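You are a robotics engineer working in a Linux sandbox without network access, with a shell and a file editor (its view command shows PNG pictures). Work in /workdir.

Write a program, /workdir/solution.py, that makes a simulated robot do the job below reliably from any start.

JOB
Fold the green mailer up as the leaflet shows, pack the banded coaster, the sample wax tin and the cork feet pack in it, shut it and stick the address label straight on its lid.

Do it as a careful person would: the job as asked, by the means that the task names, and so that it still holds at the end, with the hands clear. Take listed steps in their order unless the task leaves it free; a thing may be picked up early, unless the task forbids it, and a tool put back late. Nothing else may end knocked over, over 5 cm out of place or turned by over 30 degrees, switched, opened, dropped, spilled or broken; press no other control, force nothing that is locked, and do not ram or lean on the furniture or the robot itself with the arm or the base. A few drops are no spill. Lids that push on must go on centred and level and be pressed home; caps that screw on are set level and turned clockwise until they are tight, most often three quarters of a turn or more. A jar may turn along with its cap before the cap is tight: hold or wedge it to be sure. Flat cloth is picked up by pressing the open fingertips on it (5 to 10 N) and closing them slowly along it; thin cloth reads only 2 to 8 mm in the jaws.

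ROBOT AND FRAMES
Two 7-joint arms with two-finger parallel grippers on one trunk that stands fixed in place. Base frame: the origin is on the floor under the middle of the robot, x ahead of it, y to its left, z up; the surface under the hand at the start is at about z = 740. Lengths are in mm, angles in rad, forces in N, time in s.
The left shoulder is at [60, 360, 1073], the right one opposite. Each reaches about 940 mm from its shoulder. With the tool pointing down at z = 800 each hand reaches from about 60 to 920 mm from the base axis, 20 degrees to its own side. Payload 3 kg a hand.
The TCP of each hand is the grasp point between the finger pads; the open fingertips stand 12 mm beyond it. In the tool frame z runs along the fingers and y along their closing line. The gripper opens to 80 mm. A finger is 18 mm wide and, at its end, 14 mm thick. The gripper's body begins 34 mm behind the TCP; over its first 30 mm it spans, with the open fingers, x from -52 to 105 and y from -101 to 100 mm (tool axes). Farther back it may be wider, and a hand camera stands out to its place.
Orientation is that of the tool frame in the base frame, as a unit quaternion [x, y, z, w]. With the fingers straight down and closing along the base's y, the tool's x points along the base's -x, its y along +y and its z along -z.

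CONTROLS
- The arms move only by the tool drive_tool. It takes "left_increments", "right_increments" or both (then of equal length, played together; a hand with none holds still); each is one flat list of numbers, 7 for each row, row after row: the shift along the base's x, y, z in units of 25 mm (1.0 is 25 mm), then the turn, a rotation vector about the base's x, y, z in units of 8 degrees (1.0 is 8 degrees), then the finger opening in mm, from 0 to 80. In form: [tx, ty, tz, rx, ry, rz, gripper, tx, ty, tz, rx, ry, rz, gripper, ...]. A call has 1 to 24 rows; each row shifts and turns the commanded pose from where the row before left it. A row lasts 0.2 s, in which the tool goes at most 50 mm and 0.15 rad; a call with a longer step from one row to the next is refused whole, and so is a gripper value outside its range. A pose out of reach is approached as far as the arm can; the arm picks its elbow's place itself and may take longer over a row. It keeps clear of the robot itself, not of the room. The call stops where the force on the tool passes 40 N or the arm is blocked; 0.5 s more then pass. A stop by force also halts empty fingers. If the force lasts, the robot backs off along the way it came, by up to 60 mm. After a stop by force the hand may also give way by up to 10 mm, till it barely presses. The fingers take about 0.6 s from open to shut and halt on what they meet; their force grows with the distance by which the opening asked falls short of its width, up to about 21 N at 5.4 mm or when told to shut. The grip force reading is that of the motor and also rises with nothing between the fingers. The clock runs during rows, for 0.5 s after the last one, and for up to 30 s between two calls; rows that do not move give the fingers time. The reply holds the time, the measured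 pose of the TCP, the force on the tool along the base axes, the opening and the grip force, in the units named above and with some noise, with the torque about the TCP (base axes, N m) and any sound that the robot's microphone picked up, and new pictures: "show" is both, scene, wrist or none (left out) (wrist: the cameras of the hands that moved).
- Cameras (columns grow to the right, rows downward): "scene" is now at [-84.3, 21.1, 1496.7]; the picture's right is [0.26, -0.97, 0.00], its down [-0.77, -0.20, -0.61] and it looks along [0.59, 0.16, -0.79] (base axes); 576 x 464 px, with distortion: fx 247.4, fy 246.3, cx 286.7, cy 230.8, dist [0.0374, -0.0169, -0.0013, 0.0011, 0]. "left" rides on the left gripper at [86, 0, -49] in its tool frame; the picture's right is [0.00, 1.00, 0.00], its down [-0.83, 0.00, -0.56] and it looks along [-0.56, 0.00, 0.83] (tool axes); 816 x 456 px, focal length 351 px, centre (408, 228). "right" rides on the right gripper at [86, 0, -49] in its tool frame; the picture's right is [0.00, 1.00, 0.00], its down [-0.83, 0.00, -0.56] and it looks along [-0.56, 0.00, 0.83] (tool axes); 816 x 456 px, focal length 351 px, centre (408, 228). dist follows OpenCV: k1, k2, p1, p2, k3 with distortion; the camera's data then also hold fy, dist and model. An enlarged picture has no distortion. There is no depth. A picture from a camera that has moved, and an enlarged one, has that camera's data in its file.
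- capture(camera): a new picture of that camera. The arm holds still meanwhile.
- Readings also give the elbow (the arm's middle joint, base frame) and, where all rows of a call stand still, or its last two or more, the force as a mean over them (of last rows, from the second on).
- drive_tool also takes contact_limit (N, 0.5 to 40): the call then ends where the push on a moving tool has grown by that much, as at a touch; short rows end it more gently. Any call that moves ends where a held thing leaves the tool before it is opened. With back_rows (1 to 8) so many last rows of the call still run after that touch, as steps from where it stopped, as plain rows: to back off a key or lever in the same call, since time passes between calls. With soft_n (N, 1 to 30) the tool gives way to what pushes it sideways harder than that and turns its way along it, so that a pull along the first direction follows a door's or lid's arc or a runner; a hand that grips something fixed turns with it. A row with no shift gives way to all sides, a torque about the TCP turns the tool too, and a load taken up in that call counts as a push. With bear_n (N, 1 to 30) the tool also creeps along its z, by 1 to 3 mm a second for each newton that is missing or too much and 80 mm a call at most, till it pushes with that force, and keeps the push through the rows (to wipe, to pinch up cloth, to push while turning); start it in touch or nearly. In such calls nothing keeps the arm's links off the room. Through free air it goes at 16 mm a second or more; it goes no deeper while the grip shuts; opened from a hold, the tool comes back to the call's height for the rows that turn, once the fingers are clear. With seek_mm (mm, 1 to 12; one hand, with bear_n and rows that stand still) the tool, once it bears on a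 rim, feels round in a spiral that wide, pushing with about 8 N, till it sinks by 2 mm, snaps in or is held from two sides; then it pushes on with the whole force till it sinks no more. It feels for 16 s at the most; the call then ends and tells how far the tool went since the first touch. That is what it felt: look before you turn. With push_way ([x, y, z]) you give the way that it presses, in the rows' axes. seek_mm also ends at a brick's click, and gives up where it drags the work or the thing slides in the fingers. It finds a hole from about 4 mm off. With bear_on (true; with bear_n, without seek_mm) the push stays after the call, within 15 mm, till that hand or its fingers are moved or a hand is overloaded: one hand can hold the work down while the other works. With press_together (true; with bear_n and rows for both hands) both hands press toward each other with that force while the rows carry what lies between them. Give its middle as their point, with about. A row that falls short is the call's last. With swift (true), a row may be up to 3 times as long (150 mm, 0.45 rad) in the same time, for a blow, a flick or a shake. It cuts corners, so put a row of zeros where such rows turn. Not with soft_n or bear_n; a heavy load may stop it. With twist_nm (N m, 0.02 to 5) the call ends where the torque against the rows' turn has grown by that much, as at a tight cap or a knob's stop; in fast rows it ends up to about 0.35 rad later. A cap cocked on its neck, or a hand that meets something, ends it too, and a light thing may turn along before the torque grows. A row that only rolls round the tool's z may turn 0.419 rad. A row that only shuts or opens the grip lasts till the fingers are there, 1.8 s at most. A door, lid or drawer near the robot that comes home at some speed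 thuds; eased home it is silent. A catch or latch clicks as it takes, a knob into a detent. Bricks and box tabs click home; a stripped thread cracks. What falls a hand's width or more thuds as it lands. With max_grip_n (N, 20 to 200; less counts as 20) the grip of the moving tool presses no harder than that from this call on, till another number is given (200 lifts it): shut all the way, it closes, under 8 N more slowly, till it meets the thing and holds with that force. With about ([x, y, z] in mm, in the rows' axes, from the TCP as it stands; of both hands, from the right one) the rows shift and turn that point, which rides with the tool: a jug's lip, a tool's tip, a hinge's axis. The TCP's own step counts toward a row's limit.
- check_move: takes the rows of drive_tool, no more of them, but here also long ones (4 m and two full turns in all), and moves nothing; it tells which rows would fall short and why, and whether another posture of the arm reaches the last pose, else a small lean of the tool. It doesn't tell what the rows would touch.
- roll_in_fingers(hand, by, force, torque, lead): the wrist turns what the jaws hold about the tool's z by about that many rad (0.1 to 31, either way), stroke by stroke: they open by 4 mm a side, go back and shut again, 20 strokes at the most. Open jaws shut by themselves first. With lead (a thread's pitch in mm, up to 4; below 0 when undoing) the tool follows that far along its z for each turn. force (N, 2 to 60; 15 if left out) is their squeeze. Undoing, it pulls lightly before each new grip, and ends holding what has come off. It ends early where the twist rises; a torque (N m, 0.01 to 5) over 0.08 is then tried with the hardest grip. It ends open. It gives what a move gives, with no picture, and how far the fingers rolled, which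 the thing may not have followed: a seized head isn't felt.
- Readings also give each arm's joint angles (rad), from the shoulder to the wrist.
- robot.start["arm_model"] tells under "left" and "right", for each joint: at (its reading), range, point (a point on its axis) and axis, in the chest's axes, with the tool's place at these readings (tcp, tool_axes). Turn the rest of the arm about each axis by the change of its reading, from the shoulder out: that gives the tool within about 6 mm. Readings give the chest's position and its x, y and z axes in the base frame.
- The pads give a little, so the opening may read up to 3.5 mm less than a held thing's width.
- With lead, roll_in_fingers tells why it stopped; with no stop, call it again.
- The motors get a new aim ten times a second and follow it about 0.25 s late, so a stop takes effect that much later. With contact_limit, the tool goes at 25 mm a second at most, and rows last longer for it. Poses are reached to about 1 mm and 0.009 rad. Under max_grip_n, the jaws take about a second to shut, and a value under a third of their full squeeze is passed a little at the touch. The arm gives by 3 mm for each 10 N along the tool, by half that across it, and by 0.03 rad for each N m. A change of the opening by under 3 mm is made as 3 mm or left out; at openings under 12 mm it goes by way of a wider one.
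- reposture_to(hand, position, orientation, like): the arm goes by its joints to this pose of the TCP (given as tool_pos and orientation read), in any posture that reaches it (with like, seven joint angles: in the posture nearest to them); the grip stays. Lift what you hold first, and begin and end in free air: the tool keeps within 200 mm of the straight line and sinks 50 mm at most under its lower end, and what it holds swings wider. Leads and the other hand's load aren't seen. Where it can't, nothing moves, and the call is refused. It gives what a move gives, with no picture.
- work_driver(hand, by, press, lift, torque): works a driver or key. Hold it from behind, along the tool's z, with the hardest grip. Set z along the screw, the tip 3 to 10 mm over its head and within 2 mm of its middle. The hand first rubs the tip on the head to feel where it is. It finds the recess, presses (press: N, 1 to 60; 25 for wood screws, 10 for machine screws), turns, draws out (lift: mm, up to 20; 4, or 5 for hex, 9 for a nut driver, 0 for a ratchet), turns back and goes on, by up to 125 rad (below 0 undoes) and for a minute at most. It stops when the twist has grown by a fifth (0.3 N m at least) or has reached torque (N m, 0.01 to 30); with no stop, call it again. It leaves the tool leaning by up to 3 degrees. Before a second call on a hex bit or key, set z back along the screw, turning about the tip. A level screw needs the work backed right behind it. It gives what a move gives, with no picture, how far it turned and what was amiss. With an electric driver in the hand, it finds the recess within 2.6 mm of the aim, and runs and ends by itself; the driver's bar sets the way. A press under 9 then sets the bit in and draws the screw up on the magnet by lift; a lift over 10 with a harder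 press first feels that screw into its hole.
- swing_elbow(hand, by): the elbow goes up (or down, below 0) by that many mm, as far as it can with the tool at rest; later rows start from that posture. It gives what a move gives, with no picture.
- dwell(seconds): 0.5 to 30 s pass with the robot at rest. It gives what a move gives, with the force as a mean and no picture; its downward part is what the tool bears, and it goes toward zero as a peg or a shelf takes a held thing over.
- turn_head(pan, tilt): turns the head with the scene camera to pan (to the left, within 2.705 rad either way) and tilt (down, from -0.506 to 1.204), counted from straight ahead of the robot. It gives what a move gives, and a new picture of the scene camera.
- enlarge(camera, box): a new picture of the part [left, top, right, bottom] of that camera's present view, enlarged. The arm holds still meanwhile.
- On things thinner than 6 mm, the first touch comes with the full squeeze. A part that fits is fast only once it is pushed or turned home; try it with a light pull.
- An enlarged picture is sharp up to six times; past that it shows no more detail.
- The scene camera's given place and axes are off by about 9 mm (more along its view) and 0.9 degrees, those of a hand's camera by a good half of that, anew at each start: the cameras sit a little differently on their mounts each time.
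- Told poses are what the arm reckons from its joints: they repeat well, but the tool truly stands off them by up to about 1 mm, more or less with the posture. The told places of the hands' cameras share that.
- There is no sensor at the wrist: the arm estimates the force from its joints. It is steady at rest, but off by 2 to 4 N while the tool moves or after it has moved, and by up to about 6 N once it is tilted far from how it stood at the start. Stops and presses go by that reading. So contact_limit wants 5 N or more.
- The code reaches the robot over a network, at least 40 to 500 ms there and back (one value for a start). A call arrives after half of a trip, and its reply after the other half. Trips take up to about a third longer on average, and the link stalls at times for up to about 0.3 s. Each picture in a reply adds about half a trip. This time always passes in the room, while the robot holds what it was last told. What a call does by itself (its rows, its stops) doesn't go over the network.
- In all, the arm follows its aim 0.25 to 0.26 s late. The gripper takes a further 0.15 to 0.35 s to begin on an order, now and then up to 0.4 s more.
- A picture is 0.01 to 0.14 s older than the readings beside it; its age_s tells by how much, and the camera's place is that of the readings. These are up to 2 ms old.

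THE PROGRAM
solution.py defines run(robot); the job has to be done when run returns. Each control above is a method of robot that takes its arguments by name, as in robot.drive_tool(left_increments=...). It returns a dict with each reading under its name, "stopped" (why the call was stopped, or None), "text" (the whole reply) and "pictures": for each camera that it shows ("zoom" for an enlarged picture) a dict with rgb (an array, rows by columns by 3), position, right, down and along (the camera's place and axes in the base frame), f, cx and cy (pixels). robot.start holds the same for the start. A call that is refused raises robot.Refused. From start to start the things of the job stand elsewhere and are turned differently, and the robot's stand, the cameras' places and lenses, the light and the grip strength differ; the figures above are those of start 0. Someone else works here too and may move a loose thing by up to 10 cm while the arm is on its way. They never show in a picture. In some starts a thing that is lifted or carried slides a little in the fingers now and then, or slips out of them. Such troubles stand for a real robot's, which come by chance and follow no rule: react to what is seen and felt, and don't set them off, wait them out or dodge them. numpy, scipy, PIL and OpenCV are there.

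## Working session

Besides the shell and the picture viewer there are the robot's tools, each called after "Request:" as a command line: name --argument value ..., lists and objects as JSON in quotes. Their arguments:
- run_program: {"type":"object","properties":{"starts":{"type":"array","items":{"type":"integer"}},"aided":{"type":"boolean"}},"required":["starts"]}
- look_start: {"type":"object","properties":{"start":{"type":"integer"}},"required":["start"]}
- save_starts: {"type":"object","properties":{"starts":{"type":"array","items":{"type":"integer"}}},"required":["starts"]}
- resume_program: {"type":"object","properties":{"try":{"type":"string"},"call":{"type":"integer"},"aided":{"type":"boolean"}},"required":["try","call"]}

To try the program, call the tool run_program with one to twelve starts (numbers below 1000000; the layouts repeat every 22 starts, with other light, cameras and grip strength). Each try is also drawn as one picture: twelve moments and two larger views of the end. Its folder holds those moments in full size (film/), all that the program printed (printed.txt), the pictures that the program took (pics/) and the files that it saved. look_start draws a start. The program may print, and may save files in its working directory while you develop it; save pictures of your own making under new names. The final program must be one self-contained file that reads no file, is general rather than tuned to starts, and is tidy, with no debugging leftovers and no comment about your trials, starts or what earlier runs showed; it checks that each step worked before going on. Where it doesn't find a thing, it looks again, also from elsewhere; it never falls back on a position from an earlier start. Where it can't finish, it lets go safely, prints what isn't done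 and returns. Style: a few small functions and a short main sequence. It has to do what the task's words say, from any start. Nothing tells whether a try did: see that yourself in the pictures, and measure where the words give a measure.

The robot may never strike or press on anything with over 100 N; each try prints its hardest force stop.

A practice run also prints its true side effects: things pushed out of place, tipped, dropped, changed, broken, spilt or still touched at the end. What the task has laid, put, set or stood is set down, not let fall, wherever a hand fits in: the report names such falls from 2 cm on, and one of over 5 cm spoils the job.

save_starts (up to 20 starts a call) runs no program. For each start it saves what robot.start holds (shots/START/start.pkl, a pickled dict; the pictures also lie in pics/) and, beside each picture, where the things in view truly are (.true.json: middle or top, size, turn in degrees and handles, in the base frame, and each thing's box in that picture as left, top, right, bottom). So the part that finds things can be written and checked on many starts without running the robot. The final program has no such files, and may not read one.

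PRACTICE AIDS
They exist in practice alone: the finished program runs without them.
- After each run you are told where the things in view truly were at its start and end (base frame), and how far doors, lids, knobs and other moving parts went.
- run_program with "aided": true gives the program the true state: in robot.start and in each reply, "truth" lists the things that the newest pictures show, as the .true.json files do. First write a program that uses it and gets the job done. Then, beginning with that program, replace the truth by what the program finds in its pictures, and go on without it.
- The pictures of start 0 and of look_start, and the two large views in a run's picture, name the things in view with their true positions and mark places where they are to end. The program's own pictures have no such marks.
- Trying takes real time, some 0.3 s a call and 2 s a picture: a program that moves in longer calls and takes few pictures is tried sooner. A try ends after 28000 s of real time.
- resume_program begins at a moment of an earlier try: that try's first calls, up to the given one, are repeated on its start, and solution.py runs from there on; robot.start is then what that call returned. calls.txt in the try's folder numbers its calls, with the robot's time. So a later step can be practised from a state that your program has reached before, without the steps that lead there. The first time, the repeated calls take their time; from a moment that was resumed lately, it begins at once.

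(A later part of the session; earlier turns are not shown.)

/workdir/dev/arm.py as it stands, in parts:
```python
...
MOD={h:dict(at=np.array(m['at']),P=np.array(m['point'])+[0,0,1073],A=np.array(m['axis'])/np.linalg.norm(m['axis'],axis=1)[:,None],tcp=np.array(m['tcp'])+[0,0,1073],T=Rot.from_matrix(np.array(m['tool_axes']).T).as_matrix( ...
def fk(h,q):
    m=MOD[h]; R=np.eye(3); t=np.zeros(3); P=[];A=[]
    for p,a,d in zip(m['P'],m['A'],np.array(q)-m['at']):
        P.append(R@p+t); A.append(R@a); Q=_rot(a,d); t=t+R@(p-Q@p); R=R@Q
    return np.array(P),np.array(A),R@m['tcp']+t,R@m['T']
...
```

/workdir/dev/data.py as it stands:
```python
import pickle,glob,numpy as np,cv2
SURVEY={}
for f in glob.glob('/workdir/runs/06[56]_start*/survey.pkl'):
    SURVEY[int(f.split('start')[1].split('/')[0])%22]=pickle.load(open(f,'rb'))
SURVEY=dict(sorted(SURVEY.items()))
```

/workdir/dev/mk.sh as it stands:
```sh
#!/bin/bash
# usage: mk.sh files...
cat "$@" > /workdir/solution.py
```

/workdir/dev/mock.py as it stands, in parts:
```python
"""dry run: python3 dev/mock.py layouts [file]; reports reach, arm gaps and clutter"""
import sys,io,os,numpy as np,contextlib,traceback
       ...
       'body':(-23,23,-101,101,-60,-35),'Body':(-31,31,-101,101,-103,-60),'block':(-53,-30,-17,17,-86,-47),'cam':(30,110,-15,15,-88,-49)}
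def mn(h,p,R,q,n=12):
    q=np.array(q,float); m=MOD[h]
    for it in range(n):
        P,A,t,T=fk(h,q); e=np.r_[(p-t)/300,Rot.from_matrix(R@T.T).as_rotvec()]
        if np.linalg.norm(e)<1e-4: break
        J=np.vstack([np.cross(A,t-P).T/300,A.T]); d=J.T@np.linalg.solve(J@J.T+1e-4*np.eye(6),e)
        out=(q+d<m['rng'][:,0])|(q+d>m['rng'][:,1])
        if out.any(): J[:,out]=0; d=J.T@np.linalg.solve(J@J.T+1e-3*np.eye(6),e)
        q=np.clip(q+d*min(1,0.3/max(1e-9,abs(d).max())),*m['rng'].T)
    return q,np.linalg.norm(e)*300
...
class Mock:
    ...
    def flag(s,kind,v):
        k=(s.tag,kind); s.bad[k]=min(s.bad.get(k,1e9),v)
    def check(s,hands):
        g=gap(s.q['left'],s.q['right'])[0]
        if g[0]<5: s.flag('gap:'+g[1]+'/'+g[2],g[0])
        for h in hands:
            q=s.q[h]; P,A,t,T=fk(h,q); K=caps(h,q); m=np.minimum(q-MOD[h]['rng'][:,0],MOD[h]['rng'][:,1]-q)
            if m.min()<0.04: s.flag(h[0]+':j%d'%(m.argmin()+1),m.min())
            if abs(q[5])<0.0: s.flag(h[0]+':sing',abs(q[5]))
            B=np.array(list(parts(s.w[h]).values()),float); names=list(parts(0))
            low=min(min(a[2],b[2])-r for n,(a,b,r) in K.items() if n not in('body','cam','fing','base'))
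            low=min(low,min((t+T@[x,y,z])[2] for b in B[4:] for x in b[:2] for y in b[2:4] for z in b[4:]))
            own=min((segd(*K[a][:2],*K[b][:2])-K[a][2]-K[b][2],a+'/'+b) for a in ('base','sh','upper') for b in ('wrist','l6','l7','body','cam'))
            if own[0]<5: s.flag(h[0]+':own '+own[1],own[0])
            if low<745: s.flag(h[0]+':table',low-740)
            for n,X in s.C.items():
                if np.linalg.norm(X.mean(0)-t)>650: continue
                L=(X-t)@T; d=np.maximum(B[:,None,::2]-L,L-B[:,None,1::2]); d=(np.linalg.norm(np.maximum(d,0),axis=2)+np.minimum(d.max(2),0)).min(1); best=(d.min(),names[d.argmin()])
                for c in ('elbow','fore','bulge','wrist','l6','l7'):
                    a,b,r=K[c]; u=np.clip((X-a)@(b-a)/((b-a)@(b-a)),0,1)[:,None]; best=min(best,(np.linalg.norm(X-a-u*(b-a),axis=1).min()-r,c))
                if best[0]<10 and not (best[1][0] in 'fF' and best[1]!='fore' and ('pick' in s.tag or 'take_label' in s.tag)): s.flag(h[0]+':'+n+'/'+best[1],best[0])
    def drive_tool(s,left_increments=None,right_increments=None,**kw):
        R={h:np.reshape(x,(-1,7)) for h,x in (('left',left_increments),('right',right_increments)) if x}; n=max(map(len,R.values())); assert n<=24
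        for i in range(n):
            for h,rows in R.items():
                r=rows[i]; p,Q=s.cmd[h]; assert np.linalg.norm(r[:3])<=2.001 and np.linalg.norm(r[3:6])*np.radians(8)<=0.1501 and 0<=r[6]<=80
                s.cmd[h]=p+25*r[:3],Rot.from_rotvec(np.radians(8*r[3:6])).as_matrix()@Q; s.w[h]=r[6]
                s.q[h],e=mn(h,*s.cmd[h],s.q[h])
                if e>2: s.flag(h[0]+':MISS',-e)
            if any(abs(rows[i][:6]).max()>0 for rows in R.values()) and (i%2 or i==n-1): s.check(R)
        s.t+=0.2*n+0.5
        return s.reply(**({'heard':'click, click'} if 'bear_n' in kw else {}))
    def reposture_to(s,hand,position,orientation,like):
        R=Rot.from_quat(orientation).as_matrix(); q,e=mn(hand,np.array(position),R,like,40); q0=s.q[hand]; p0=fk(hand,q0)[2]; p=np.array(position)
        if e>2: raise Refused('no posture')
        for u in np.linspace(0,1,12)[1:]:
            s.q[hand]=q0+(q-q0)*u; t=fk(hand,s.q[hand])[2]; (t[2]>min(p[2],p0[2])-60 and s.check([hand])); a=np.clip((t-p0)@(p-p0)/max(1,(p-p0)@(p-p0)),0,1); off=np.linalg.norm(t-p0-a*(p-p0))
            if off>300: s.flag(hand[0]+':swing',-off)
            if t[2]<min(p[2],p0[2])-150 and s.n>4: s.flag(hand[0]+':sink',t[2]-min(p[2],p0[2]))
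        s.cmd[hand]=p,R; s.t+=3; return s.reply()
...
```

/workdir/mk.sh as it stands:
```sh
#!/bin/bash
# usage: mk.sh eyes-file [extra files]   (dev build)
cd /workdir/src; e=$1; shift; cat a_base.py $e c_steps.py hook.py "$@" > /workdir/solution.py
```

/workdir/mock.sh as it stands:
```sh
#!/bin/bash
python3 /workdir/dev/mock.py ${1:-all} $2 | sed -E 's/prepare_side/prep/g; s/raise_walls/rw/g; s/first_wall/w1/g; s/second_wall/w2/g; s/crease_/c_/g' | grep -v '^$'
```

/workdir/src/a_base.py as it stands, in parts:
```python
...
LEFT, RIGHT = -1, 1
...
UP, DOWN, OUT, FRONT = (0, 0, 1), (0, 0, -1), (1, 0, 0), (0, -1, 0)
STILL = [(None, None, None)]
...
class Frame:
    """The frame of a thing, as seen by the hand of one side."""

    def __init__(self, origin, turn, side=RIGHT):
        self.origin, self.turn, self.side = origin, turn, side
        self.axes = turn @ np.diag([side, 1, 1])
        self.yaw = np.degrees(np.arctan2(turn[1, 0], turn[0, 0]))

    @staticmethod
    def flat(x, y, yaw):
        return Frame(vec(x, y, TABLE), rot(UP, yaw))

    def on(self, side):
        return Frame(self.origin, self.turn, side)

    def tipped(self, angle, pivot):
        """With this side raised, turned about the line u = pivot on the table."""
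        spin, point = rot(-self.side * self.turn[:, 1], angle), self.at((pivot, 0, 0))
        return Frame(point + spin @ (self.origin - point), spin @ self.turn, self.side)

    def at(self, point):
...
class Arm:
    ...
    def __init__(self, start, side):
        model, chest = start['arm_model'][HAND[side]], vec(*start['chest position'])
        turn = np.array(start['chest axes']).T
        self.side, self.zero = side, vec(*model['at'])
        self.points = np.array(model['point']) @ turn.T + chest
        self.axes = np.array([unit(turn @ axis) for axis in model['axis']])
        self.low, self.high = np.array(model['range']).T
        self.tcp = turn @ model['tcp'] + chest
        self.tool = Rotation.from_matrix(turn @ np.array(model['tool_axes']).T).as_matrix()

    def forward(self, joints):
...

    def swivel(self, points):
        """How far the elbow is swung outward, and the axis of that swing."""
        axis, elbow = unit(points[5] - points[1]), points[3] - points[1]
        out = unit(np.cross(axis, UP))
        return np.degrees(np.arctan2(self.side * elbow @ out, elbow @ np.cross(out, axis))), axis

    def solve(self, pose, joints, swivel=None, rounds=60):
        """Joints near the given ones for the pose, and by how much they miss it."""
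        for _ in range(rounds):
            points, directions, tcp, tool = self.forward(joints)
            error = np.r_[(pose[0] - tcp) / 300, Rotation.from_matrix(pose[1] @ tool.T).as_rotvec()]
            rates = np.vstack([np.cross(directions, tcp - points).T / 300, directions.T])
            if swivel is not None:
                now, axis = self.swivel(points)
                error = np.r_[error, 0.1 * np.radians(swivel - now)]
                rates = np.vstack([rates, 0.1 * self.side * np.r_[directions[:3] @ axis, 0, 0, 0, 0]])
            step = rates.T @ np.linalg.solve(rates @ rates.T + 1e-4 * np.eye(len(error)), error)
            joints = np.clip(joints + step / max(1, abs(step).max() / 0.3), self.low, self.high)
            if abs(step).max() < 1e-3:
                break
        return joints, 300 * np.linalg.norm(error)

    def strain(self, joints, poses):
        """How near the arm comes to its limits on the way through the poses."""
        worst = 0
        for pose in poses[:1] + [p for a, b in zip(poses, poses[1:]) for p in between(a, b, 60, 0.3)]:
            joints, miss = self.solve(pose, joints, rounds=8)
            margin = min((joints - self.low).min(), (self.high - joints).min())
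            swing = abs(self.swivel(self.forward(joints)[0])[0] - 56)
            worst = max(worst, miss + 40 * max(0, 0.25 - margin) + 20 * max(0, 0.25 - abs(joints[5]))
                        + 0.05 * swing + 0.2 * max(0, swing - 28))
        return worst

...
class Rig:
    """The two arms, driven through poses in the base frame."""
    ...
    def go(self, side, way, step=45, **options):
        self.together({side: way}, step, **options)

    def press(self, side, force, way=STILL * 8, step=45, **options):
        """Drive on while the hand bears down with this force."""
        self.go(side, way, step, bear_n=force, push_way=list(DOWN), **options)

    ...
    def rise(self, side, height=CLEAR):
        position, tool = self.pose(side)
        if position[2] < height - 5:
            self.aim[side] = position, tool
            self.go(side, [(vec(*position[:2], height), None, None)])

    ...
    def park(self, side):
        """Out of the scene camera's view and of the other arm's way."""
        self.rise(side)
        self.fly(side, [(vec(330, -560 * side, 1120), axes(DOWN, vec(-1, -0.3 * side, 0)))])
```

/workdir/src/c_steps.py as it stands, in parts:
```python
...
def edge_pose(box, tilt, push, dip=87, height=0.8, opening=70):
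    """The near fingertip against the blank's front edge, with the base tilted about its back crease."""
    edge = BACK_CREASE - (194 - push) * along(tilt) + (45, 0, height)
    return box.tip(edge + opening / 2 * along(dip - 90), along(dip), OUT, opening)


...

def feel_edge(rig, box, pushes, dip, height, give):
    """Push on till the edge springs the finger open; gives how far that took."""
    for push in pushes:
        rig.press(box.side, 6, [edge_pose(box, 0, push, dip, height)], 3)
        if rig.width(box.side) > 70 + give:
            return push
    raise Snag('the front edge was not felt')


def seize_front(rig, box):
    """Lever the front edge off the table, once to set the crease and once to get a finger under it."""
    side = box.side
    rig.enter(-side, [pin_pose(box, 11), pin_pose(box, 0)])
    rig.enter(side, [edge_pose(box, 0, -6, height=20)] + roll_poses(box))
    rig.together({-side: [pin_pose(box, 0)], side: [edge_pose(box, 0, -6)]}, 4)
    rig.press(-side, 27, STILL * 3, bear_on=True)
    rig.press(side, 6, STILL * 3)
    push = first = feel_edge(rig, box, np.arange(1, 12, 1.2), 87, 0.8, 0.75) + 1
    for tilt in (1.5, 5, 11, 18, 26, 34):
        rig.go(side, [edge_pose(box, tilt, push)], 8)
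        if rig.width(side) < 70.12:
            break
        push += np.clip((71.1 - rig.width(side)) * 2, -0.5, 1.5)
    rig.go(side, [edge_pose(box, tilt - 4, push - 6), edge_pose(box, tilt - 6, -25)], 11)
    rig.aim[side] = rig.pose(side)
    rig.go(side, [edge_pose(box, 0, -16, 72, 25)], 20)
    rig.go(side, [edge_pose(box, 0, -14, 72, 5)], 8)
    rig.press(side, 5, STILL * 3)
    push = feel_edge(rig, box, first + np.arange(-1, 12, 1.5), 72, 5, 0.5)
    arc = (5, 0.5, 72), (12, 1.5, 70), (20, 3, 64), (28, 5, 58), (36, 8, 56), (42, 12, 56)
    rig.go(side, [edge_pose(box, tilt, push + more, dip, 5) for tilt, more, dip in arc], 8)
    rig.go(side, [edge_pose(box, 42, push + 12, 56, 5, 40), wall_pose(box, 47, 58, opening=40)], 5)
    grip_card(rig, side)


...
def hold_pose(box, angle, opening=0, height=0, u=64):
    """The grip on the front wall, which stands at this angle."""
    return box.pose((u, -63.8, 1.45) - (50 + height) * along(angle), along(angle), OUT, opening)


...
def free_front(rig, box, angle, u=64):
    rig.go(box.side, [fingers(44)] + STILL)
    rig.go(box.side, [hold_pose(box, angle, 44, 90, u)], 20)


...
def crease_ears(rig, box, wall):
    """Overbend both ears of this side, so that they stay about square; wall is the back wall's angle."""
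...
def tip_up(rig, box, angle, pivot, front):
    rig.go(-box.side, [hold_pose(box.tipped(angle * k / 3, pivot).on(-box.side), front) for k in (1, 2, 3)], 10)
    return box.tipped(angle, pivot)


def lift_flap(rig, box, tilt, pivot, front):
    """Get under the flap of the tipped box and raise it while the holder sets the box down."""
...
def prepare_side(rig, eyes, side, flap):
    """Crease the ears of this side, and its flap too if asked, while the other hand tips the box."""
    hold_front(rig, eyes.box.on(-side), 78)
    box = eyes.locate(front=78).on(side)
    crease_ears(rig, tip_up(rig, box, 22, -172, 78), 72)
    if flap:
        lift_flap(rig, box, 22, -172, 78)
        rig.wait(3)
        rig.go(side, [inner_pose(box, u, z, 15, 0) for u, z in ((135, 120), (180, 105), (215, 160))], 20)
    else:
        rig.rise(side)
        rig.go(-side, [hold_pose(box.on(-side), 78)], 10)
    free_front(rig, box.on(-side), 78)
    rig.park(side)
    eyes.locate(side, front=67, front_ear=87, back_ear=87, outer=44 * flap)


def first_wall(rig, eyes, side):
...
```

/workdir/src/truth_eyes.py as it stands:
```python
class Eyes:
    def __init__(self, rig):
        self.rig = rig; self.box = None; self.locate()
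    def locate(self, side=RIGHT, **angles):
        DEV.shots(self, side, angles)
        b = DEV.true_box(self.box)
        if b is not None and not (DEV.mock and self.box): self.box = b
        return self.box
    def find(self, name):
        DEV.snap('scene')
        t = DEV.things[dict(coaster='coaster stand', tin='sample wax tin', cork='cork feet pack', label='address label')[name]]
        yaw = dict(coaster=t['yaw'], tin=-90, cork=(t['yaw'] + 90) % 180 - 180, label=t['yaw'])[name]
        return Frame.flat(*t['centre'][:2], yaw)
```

```bash
cd /workdir && python3 - <<'E'
import re
p='dev/mock.py'; s=open(p).read()
s=s.replace("def mn(h,p,R,q,n=12):","for _m in MOD.values(): _m['rng']=_m['rng']+[0.08,-0.08]\ndef mn(h,p,R,q,n=12):")
s=s.replace("if m.min()<0.04: s.flag","if m.min()<0.03: s.flag")
s=s.replace("if abs(q[5])<0.0: s.flag(h[0]+':sing',abs(q[5]))","sv=np.linalg.svd(np.vstack([np.cross(A,t-P).T/300,A.T]))[1][-1]\n            if sv<0.22 and s.driving: s.flag(h[0]+':sing',sv)")
s=s.replace("        R={h:np.reshape","        s.driving=True; R={h:np.reshape")
s=s.replace("        R=Rot.from_quat(orientation).as_matrix(); q,e","        s.driving=False; R=Rot.from_quat(orientation).as_matrix(); q,e")
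s=s.replace("if m.min()<0.03: s.flag","if m.min()<0.03 and s.driving: s.flag")
open(p,'w').write(s)
p='src/a_base.py'; s=open(p).read()
s=s.replace("self.low, self.high = np.array(model['range']).T","self.low, self.high = (np.array(model['range']) + (0.08, -0.08)).T")
s=s.replace("miss + 40 * max(0, 0.25 - margin)","miss + 80 * max(0, 0.17 - margin)")
open(p,'w').write(s)
p='src/c_steps.py'; s=open(p).read()
s=s.replace("""    crease_ears(rig, tip_up(rig, box, 22, -172, 78), 72)
    if flap:
        lift_flap(rig, box, 22, -172, 78)""","""    crease_ears(rig, tip_up(rig, box, 22, -172, 88), 72)
    if flap:
        lift_flap(rig, box, 22, -172, 88)""")
s=s.replace("""        rig.rise(side)
        rig.go(-side, [hold_pose(box.on(-side), 78)], 10)
    free_front(rig, box.on(-side), 78)
    rig.park(side)
""","""        rig.rise(side)
        rig.go(-side, [hold_pose(box.on(-side), 88)], 10)
    rig.go(-side, [hold_pose(box.on(-side), 78)], 10)
    free_front(rig, box.on(-side), 78)
    rig.park(side)
    rig.park(-side)
""")
s=s.replace("""    rig.go(side, [edge_pose(box, 0, -14, 72, 5)], 8)
    rig.press(side, 5, STILL * 3)
    push = feel_edge(rig, box, first + np.arange(-1, 12, 1.5), 72, 5, 0.5)""","""    rig.go(side, [edge_pose(box, 0, -14, 72, 4)], 8)
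    push = feel_edge(rig, box, first + np.arange(-1, 12, 1.5), 72, 4, 0.5)""")
s=s.replace("""def feel_edge(rig, box, pushes, dip, height, give):
    \"\"\"Push on till the edge springs the finger open; gives how far that took.\"\"\"
    for push in pushes:
        rig.press(box.side, 6, [edge_pose(box, 0, push, dip, height)], 3)""","""def feel_edge(rig, box, pushes, dip, height, give, **options):
    \"\"\"Push on till the edge springs the finger open; gives how far that took.\"\"\"
    for push in pushes:
        rig.go(box.side, [edge_pose(box, 0, push, dip, height)], 3, **options)""")
s=s.replace("87, 0.8, 0.75) + 1","87, 0.8, 0.75, bear_n=6, push_way=list(DOWN)) + 1")
s=s.replace("[edge_pose(box, tilt, push + more, dip, 5) for","[edge_pose(box, tilt, push + more, dip, 4) for").replace("edge_pose(box, 42, push + 12, 56, 5, 40)","edge_pose(box, 42, push + 12, 56, 4, 40)")
open(p,'w').write(s)
E
./mk.sh truth_eyes.py; time ./mock.sh
```

```text
L0 [smooth_label:9 t=580 n=289] rw/seize_front:3> r:sing 0.08; rw/seize_front:5> r:sing 0.05; rw/roll_over:5> r:sing 0.13; rw/roll_over:6> r:sing 0.13; w1/stand_walls:10> l:j4 0.03; w1:3> r:leaf/Body -2; w1:4> r:leaf/body 3; w1:5> r:leaf/Body 6; w2/lift_flap:8> l:j4 0.02; w2/lift_flap:10> l:j4 0.03; c_lid/c_wing:6> r:sing 0.17; c_lid/c_wing:7> r:sing 0.15; c_lid/c_wing:9> r:sing 0.17
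L1 [smooth_label:9 t=580 n=289] prep/tip_up:1> l:coas/cam 8; prep/lift_flap:10> l:coas/cam 8; c_lid/c_wing:6> r:sing 0.15; c_lid/c_wing:7> r:sing 0.15; c_lid/c_wing:9> r:sing 0.15
L2 [smooth_label:9 t=580 n=289] c_lid/c_wing:5> r:leaf/Body 6; c_lid/c_tuck:2> r:sing 0.21
L3 [smooth_label:9 t=580 n=289] w2/lift_flap:8> l:sing 0.16; w2/lift_flap:10> l:sing 0.11; w2/roll_wall:2> l:sing 0.16; w2:9> l:sink -169; pack_coaster:20> l:sing 0.22; take_label:6> l:swing -306, l:sing 0.21; take_label:7> l:sing 0.15; take_label:9> l:sing 0.15; take_label:10> l:sing 0.19
L4 [smooth_label:9 t=581 n=289] w2/lift_flap:8> l:j4 0.00; w2/lift_flap:10> l:j4 0.01; c_lid/c_wing:6> r:sing 0.19; c_lid/c_wing:7> r:sing 0.19; c_lid/c_wing:9> r:sing 0.20; c_lid/c_tuck:2> r:sing 0.20
L5 [smooth_label:9 t=581 n=289] w2/lift_flap:8> l:sing 0.18; w2/lift_flap:10> l:sing 0.19; take_label:6> l:swing -342; take_label:7> l:sing 0.10; take_label:9> l:sing 0.12; take_label:10> l:sing 0.18
L6 [smooth_label:9 t=580 n=289] prep/lift_flap:8> r:j4 0.00; prep/lift_flap:10> r:j4 0.01, r:sing 0.08; prep:8> r:sing 0.08, r:j4 0.00; w1/stand_walls:4> r:sing 0.18; w1/stand_walls:15> r:sing 0.14; w1:3> r:sing 0.14, r:j4 0.03; w1:4> r:sing 0.15; w1:5> r:sing 0.15; w1/roll_wall:2> r:j7 0.00, r:sing 0.09; w1/lock_wall:3> r:sing 0.20; w1/lock_wall:5> r:sing 0.20; w1:12> r:sing 0.18; c_lid/c_wing:6> r:sing 0.15; c_lid/c_wing:7> r:sing 0.15; c_lid/c_wing:9> r:sing 0.15
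L7 [smooth_label:9 t=581 n=289] pack_coaster:18> l:sing 0.22; pack_coaster:19> l:sing 0.17; pack_coaster:20> l:sing 0.17; pack_coaster:22> l:sing 0.19; pack_flat/pick:4> l:sing 0.21; c_lid/c_tuck:2> r:sing 0.21
L8 [smooth_label:9 t=579 n=289] rw/roll_over:10> r:sing 0.20; rw/roll_over:18> r:sing 0.14; rw/roll_over:23> r:sing 0.21; pack_flat:5> l:sing 0.13; take_label:10> l:sing 0.21
L9 [smooth_label:9 t=580 n=289] c_lid/c_wing:5> r:sing 0.18; c_lid/c_wing:6> r:sing 0.21; c_lid/c_wing:7> r:sing 0.20; c_lid/c_wing:9> r:sing 0.21; c_lid/c_tuck:2> r:sing 0.21
L10 [smooth_label:9 t=580 n=289] take_label:6> l:swing -301
L11 [smooth_label:9 t=581 n=289] pack_flat:5> l:sing 0.17; take_label:7> l:sing 0.18; take_label:9> l:sing 0.19; take_label:10> l:sing 0.20
real	1m57.061s
user	3m43.830s
sys	0m0.502s
```

```bash
cd /workdir && cat > /tmp/b.py <<'E'
import sys,re,ast,glob; sys.path.insert(0,'/workdir/dev')
import numpy as np
from mock import *
def sv(h,q):
    P,A,t,T=fk(h,q); J=np.vstack([np.cross(A,t-P).T/300,A.T]); return np.linalg.svd(J)[1][-1]
for f in sorted(glob.glob('/workdir/runs/*/log.txt')):
    out=[];last={}
    for l in open(f):
        if '\t' not in l: continue
        a=re.findall(r'\[[^\]]*\]',l.split('\t')[-1])
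        if len(a)!=2: continue
        for h,x in zip(('left','right'),a):
            q=np.array(eval(x)); s=sv(h,q)
            if s<0.22 and abs(q-last.get(h,0)).max()>0.03: out.append('%s%s:%.2f'%(h[0],l.split()[1][:8],s))
            last[h]=q
    if out: print(f.split('/')[3],out[:14])
E
python3 /tmp/b.py | cut -c1-260; grep -h "force on the tool" runs/*/log.txt | cut -c1-120 | wc -l
```

```text
053_start1 ['l(8,:0.21', 'l(0,:0.15', 'llet:0.12', 'lover:0.15', 'lnear:0.15', 'l34:0.14']
054_start1 ['lopen:0.20', 'lnear:0.19']
055_start1 ['ldeep:0.14', 'lABORT:0.08']
057_start1 ['ldeep:0.15', 'r(0,:0.20', 'r25:0.20', 'r50:0.17', 'r75:0.16', 'r95:0.21']
061_start1 ['rheld:0.19', 'lABORT:0.06', 'rABORT:0.20']
063_start1 ['rheld:0.20']
064_start1 ['lheld:0.17']
067_start1 ['lheld:0.14', 'ltipped:0.20', 'lflap90:0.15', 'lfree:0.15']
069_start1 ['lcarried:0.15']
070_start1 ['lcarried:0.15', 'ls1:0.05', 'lspan:0.06', 'lboth:0.09', 'loff:0.10']
071_start1 ['lcarried:0.15', 'lspan:0.06', 'lboth:0.08']
072_start1 ['lunder:0.09', 'l80:0.10']
073_start1 ['lspan:0.06', 'lboth:0.10', 'llid:0.16', 'loff:0.18']
074_start1 ['ls:0.18', 'l2:0.18']
075_start1 ['ls:0.21', 'lfree:0.19']
076_start1 ['llight:0.20']
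077_start1 ['ls:0.21']
078_start1 ['ls:0.21']
079_start1 ['ls:0.21']
080_start1 ['ls:0.21', 'lfree:0.19']
081_start1 ['lABORT:0.20']
090_start1 ['lhalf:0.11']
091_start1 ['rfree:0.19']
092_start1 ['rbehind:0.17', 'rsweep:0.19', 'rshut:0.20', 'rrel:0.16', 'rfree:0.22']
093_start1 ['rbehind:0.17', 'rsweep:0.19', 'rshut:0.21', 'rrel:0.16', 'rrisen:0.22', 'lfw:0.12']
099_start1 ['lprepare_:0.13']
97
```

```bash
cd /workdir && cat > src/t.py <<'E'
WATCH=('tip_up',); ZOOM=()
def main(robot):
    rig=Rig(robot); rig.opening[LEFT]=0; rig.park(RIGHT); eyes=Eyes(rig)
    box = eyes.box.on(RIGHT)
    tip_up(rig, box, 22, -172, 78)
E
./mk.sh truth_eyes.py t.py
```

```text
(no output)
```

Request:
resume_program --try "099_start1" --call 81 --aided true

```text
start 1: the program ran to its end; ended at 172 s after 7 calls; force stops 0; side effects: pk box front is still touched; picture: runs/101_start1/film.png
truly, at the start (base frame, mm): green mailer middle [410.0, 85.0, 741.0], turned -99.0 degrees; banded coaster middle [322.0, 318.0, 791.0], turned -90.0 degrees; green mailer inside top [414.0, 84.0, 743.0], turned -99.0 degrees; sample wax tin middle [341.0, 425.0, 748.0], turned -175.0 degrees; cork feet pack middle [503.0, 432.0, 748.0], turned 126.0 degrees; address label middle [426.0, -325.0, 815.0], turned -77.0 degrees; green mailer left inner wall middle [443.0, 292.0, 741.0], turned to 0.0 degrees (shut 90.0, open 0.0); green mailer left wall top middle [437.0, 257.0, 741.0], turned to 0.0 degrees (shut 90.0, open 0.0); coaster stand middle [322.0, 318.0, 748.0], turned -80.0 degrees; green mailer tuck flap middle [693.0, 40.0, 741.0], turned to -0.0 degrees (shut 90.0, open 0.0); green mailer right lid wing middle [584.0, -61.0, 741.0], turned to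 0.0 degrees (shut 90.0, open 0.0); green mailer left outer wall middle [432.0, 220.0, 741.0], turned to 0.0 degrees (shut 90.0, open 0.0); green mailer lid middle [601.0, 55.0, 741.0], turned to -0.0 degrees (shut 90.0, open 0.0); green mailer left front ear middle [335.0, 227.0, 741.0], turned to -0.0 degrees (shut 90.0, open 0.0); green mailer left back ear middle [525.0, 197.0, 741.0], turned to 0.0 degrees (shut 90.0, open 0.0); mailer leaflet middle [650.0, -335.0, 873.0], turned -94.0 degrees
truly, at the end (base frame, mm): green mailer middle [408.0, 98.0, 803.0], turned -99.0 degrees; banded coaster middle [322.0, 318.0, 791.0], turned -90.0 degrees; green mailer inside top [412.0, 98.0, 805.0], turned -99.0 degrees; address label middle [426.0, -325.0, 815.0], turned -77.0 degrees; green mailer front wall middle [339.0, 121.0, 834.0], turned to 77.3 degrees (shut 90.0, open 0.0); green mailer left front ear middle [359.0, 239.0, 785.0], turned to 1.3 degrees (shut 90.0, open 0.0); green mailer left outer wall middle [428.0, 224.0, 754.0], turned to 2.1 degrees (shut 90.0, open 0.0); green mailer left back ear middle [480.0, 205.0, 801.0], turned to 69.4 degrees (shut 90.0, open 0.0); green mailer left wall top middle [434.0, 259.0, 742.0], turned to 10.2 degrees (shut 90.0, open 0.0); coaster stand middle [322.0, 318.0, 748.0], turned -80.0 degrees; green mailer back wall middle [488.0, 96.0, 831.0], turned to 63.4 degrees (shut 90.0, open 0.0); green mailer left inner wall middle [440.0, 294.0, 742.0], turned to 9.2 degrees (shut 90.0, open 0.0); green mailer right front ear middle [320.0, 3.0, 880.0], turned to -0.0 degrees (shut 90.0, open 0.0); green mailer left lid wing middle [553.0, 228.0, 868.0], turned to 0.4 degrees (shut 90.0, open 0.0); green mailer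 lid middle [535.0, 121.0, 911.0], turned to -0.2 degrees (shut 90.0, open 0.0); green mailer right outer wall middle [387.0, -28.0, 854.0], turned to 0.0 degrees (shut 90.0, open 0.0)
truly, parts that move: green mailer left inner wall turns from 90 (shut) to 0 (open) degrees: 0 at the start, 0 to 9.2 on the way, 9.2 at the end; green mailer left wall top turns from 90 (shut) to 0 (open) degrees: 0 at the start, 0 to 10.2 on the way, 10.2 at the end; green mailer tuck flap turns from 90 (shut) to 0 (open) degrees: -0 at the start, -0 to 1.1 on the way, 1.1 at the end; green mailer right lid wing turns from 90 (shut) to 0 (open) degrees: 0 at the start, 0 to 0.4 on the way, 0.4 at the end; green mailer left outer wall turns from 90 (shut) to 0 (open) degrees: 0 at the start, -0.2 to 2.1 on the way, 2.1 at the end; green mailer lid turns from 90 (shut) to 0 (open) degrees: -0 at the start, -0.2 to -0 on the way, -0.2 at the end; green mailer left front ear turns from 90 (shut) to 0 (open) degrees: -0 at the start, -0 to 1.4 on the way, 1.3 at the end; green mailer left back ear turns from 90 (shut) to 0 (open) degrees: 0 at the start, 0 to 136.4 on the way, 69.4 at the end
```

```bash
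cd /workdir; cat $(ls -d runs/* | tail -1)/log.txt | cut -c1-250
```

```text
~1   L [-3  1 13] 2.7 R [1 0 1] 44.2 	 [-1.756, -0.33, 2.257, 2.868, -0.909, -0.222, -0.258] [-0.611, 0.988, 2.005, 2.299, -1.065, 1.541, 0.38]
~2   L [-4  0 11] 2.4 R [3 1 1] 44.2 	 [-1.754, -0.332, 2.257, 2.866, -0.908, -0.22, -0.258] [-2.438, 1.351, 2.285, 2.505, -0.857, 1.775, -0.07]
@2  | BW=64 FW=78 LBE=69 | [405, 83, 742] -99.0 0 L [-4  0 11] 2.4 R [3 1 1] 44.2
#6 tip_up:1 | BW=63 FW=77 LBE=69 LIW=9 LOW=2 LWT=10 | [408, 98, 803] -99.0 22 L [-1 -1  0] 2.4 R [-2  0  1] 44.2 	 [-2.464, -0.276, 2.578, 2.904, -1.19, -0.562, -0.351] [-2.438, 1.351, 2.285, 2.503, -0.857, 1.777, -0.07]
```

```bash
cd /workdir && python3 - <<'E'
p='src/a_base.py'; s=open(p).read()
s=s.replace("""            swing = abs(self.swivel(self.forward(joints)[0])[0] - 56)
            worst = max(worst, miss + 80 * max(0, 0.17 - margin) + 20 * max(0, 0.25 - abs(joints[5]))
""","""            points, directions, tcp, _ = self.forward(joints)
            swing = abs(self.swivel(points)[0] - 56)
            ease = np.linalg.svd(self.rates(points, directions, tcp), compute_uv=False)[-1]
            worst = max(worst, miss + 80 * max(0, 0.17 - margin) + 40 * max(0, 0.27 - ease)
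""")
s=s.replace("""            rates = np.vstack([np.cross(directions, tcp - points).T / 300, directions.T])
""","""            rates = self.rates(points, directions, tcp)
""")
s=s.replace("""    def swivel(self, points):""","""    @staticmethod
    def rates(points, directions, tcp):
        return np.vstack([np.cross(directions, tcp - points).T / 300, directions.T])

    def swivel(self, points):""")
open(p,'w').write(s)
E
sed -i 's/sv<0.22/sv<0.13/' dev/mock.py
echo "WATCH=('lock_wall','roll_wall','stand_walls','pack_coaster','pack_flat','crease_wing','crease_tuck','shut_lid','lay_label','crease_ear')" > src/t.py
./mk.sh truth_eyes.py t.py; ./mock.sh
```

```text
L0 [smooth_label:9 t=580 n=289] rw/seize_front:3> r:sing 0.08; rw/seize_front:5> r:sing 0.05; w1/stand_walls:10> l:j4 0.03; w1:3> r:leaf/Body -2; w1:4> r:leaf/body 3; w1:5> r:leaf/Body 6; w2/lift_flap:8> l:j4 0.02; w2/lift_flap:10> l:j4 0.03
L1 [smooth_label:9 t=580 n=289] prep/tip_up:1> l:coas/cam 8; prep/lift_flap:10> l:coas/cam 8
L2 [smooth_label:9 t=580 n=289] c_lid/c_wing:5> r:leaf/Body 6
L3 [smooth_label:9 t=580 n=289] w2/lift_flap:10> l:sing 0.11; w2:9> l:sink -169; take_label:6> l:swing -307; take_label:7> l:sing 0.12; take_label:9> l:sing 0.13; lay_label:9> l:j7 0.03
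L4 [smooth_label:9 t=581 n=289] w2/lift_flap:8> l:j4 0.00; w2/lift_flap:10> l:j4 0.01
L5 [smooth_label:9 t=581 n=289] take_label:6> l:swing -351, l:sink -166; take_label:7> l:sing 0.10; take_label:9> l:sing 0.11
L6 [smooth_label:9 t=580 n=289] prep/lift_flap:8> r:j4 0.00; prep/lift_flap:10> r:j4 0.01, r:sing 0.08; prep:8> r:sing 0.08, r:j4 0.00; w1:3> r:j4 0.03; w1/roll_wall:2> r:j7 0.00, r:sing 0.09
L7 [smooth_label:9 t=581 n=289] 
L8 [smooth_label:9 t=579 n=289] 
L9 [smooth_label:9 t=580 n=289] 
L10 [smooth_label:9 t=580 n=289] take_label:6> l:swing -301
L11 [smooth_label:9 t=581 n=289] 
```

Request:
run_program --starts '[1,9]' --aided true

```text
start 1: the program ran to its end; ended at 300 s after 176 calls; force stops 1, the hardest at 40 N; side effects: pk box right side is still touched; picture: runs/102_start1/film.png
truly, at the start (base frame, mm): green mailer middle [410.0, 85.0, 741.0], turned -99.0 degrees; banded coaster middle [322.0, 318.0, 791.0], turned -90.0 degrees; green mailer inside top [414.0, 84.0, 743.0], turned -99.0 degrees; sample wax tin middle [341.0, 425.0, 748.0], turned -175.0 degrees; cork feet pack middle [503.0, 432.0, 748.0], turned 126.0 degrees; address label middle [426.0, -325.0, 815.0], turned -77.0 degrees; green mailer left inner wall middle [443.0, 292.0, 741.0], turned to 0.0 degrees (shut 90.0, open 0.0); green mailer left wall top middle [437.0, 257.0, 741.0], turned to 0.0 degrees (shut 90.0, open 0.0); coaster stand middle [322.0, 318.0, 748.0], turned -80.0 degrees; green mailer tuck flap middle [693.0, 40.0, 741.0], turned to -0.0 degrees (shut 90.0, open 0.0); green mailer right lid wing middle [584.0, -61.0, 741.0], turned to 0.0 degrees (shut 90.0, open 0.0); green mailer left outer wall middle [432.0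, 220.0, 741.0], turned to 0.0 degrees (shut 90.0, open 0.0); green mailer lid middle [601.0, 55.0, 741.0], turned to -0.0 degrees (shut 90.0, open 0.0); green mailer left front ear middle [335.0, 227.0, 741.0], turned to -0.0 degrees (shut 90.0, open 0.0); green mailer left back ear middle [525.0, 197.0, 741.0], turned to 0.0 degrees (shut 90.0, open 0.0); mailer leaflet middle [650.0, -335.0, 873.0], turned -94.0 degrees
truly, at the end (base frame, mm): green mailer middle [429.0, 83.0, 741.0], turned -104.0 degrees; banded coaster middle [322.0, 318.0, 791.0], turned -90.0 degrees; green mailer inside top [433.0, 82.0, 743.0], turned -104.0 degrees; sample wax tin middle [341.0, 425.0, 748.0], turned -175.0 degrees; cork feet pack middle [503.0, 432.0, 748.0], turned 126.0 degrees; address label middle [426.0, -325.0, 815.0], turned -77.0 degrees; green mailer right outer wall middle [395.0, -49.0, 743.0], turned to 2.2 degrees (shut 90.0, open 0.0); green mailer right front ear middle [355.0, -4.0, 782.0], turned to 84.7 degrees (shut 90.0, open 0.0); green mailer right wall top middle [386.0, -85.0, 744.0], turned to 0.7 degrees (shut 90.0, open 0.0); green mailer left front ear middle [406.0, 197.0, 782.0], turned to 81.4 degrees (shut 90.0, open 0.0); green mailer right inner wall middle [377.0, -120.0, 746.0], turned to 0.8 degrees (shut 90.0, open 0.0); green mailer front wall middle [355.0, 102.0, 772.0], turned to 67.4 degrees (shut 90.0, open 0.0); green mailer back wall middle [503.0, 64.0, 773.0], turned to 69.0 degrees (shut 90.0, open 0.0); green mailer left back ear middle [502.0, 173.0, 782.0], turned to 80.6 degrees (shut 90.0, open 0.0); green mailer left outer wall middle [463.0, 216.0, 742.0], turned to 0.1 degrees (shut 90.0, open 0.0); green mailer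 left wall top middle [472.0, 252.0, 742.0], turned to 0.9 degrees (shut 90.0, open 0.0)
truly, parts that move: green mailer left inner wall turns from 90 (shut) to 0 (open) degrees: 0 at the start, 0 to 4.4 on the way, 1 at the end; green mailer left wall top turns from 90 (shut) to 0 (open) degrees: 0 at the start, 0 to 5.1 on the way, 0.9 at the end; green mailer tuck flap turns from 90 (shut) to 0 (open) degrees: -0 at the start, -0 to 0.3 on the way, 0.3 at the end; green mailer right lid wing turns from 90 (shut) to 0 (open) degrees: 0 at the start, 0 to 0.4 on the way, 0.3 at the end; green mailer left outer wall turns from 90 (shut) to 0 (open) degrees: 0 at the start, -0.2 to 13.8 on the way, 0.1 at the end; green mailer lid turns from 90 (shut) to 0 (open) degrees: -0 at the start, -0.3 to 10 on the way, -0.2 at the end; green mailer left front ear turns from 90 (shut) to 0 (open) degrees: -0 at the start, -0 to 149.2 on the way, 81.4 at the end; green mailer left back ear turns from 90 (shut) to 0 (open) degrees: 0 at the start, 0 to 141 on the way, 80.6 at the end

start 9: the program ran to its end; ended at 365 s after 190 calls; force stops 0; side effects: pk box front is still touched; picture: runs/102_start9/film.png
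truly, at the start (base frame, mm): green mailer middle [404.0, 36.0, 741.0], turned -80.0 degrees; banded coaster middle [400.0, 398.0, 791.0], turned -90.0 degrees; green mailer inside top [408.0, 37.0, 743.0], turned -80.0 degrees; sample wax tin middle [706.0, 224.0, 748.0], turned 0.0 degrees; cork feet pack middle [719.0, 389.0, 748.0], turned 110.0 degrees; address label middle [516.0, -325.0, 815.0], turned -77.0 degrees; green mailer right back ear middle [521.0, -74.0, 741.0], turned to 0.0 degrees (shut 90.0, open 0.0); green mailer right lid wing middle [615.0, -45.0, 741.0], turned to 0.0 degrees (shut 90.0, open 0.0); green mailer left inner wall middle [367.0, 243.0, 741.0], turned to 0.0 degrees (shut 90.0, open 0.0); green mailer left back ear middle [476.0, 180.0, 741.0], turned to 0.0 degrees (shut 90.0, open 0.0); coaster stand middle [400.0, 398.0, 748.0], turned -97.0 degrees; green mailer left wall top middle [374.0, 208.0, 741.0], turned to 0.0 degrees (shut 90.0, open 0.0); green mailer right wall top middle [434.0, -135.0, 741.0], turned to 0.0 degrees (shut 90.0, open 0.0); green mailer right outer wall middle [427.0, -99.0, 741.0], turned to 0.0 degrees (shut 90.0, open 0.0); green mailer right inner wall middle [440.0, -171.0, 741.0], turned to 0.0 degrees (shut 90.0, open 0.0); green mailer left outer wall middle [380.0, 171.0, 741.0], turned to 0.0 degrees (shut 90.0, open 0.0)
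truly, at the end (base frame, mm): green mailer middle [450.0, 49.0, 742.0], turned -81.0 degrees; banded coaster middle [400.0, 398.0, 791.0], turned -90.0 degrees; green mailer inside top [454.0, 49.0, 743.0], turned -81.0 degrees; address label middle [516.0, -325.0, 815.0], turned -77.0 degrees; green mailer right front ear middle [415.0, -61.0, 783.0], turned to 85.5 degrees (shut 90.0, open 0.0); green mailer front wall middle [373.0, 36.0, 771.0], turned to 64.3 degrees (shut 90.0, open 0.0); green mailer left front ear middle [383.0, 141.0, 783.0], turned to 86.3 degrees (shut 90.0, open 0.0); green mailer right outer wall middle [472.0, -85.0, 751.0], turned to 16.0 degrees (shut 90.0, open 0.0); green mailer right wall top middle [478.0, -120.0, 761.0], turned to -0.1 degrees (shut 90.0, open 0.0); green mailer right back ear middle [516.0, -48.0, 782.0], turned to 77.3 degrees (shut 90.0, open 0.0); green mailer left outer wall middle [428.0, 184.0, 742.0], turned to 0.0 degrees (shut 90.0, open 0.0); green mailer left back ear middle [482.0, 162.0, 782.0], turned to 75.6 degrees (shut 90.0, open 0.0); green mailer left wall top middle [422.0, 220.0, 742.0], turned to 0.9 degrees (shut 90.0, open 0.0); green mailer right inner wall middle [484.0, -155.0, 771.0], turned to 0.2 degrees (shut 90.0, open 0.0); green mailer back wall middle [525.0, 61.0, 773.0], turned to 69.4 degrees (shut 90.0, open 0.0); green mailer left inner wall middle [416.0, 256.0, 743.0], turned to 1.0 degrees (shut 90.0, open 0.0)
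truly, parts that move: green mailer right back ear turns from 90 (shut) to 0 (open) degrees: 0 at the start, 0 to 133.9 on the way, 77.3 at the end; green mailer right lid wing turns from 90 (shut) to 0 (open) degrees: 0 at the start, 0 to 0.4 on the way, 0.3 at the end; green mailer left inner wall turns from 90 (shut) to 0 (open) degrees: 0 at the start, 0 to 4.3 on the way, 1 at the end; green mailer left back ear turns from 90 (shut) to 0 (open) degrees: 0 at the start, 0 to 139.9 on the way, 75.6 at the end; green mailer left wall top turns from 90 (shut) to 0 (open) degrees: 0 at the start, 0 to 5 on the way, 0.9 at the end; green mailer right wall top turns from 90 (shut) to 0 (open) degrees: 0 at the start, -0.1 to 10.4 on the way, -0.1 at the end; green mailer right outer wall turns from 90 (shut) to 0 (open) degrees: 0 at the start, -0.2 to 38.7 on the way, 16 at the end; green mailer right inner wall turns from 90 (shut) to 0 (open) degrees: 0 at the start, 0 to 9.3 on the way, 0.2 at the end
```

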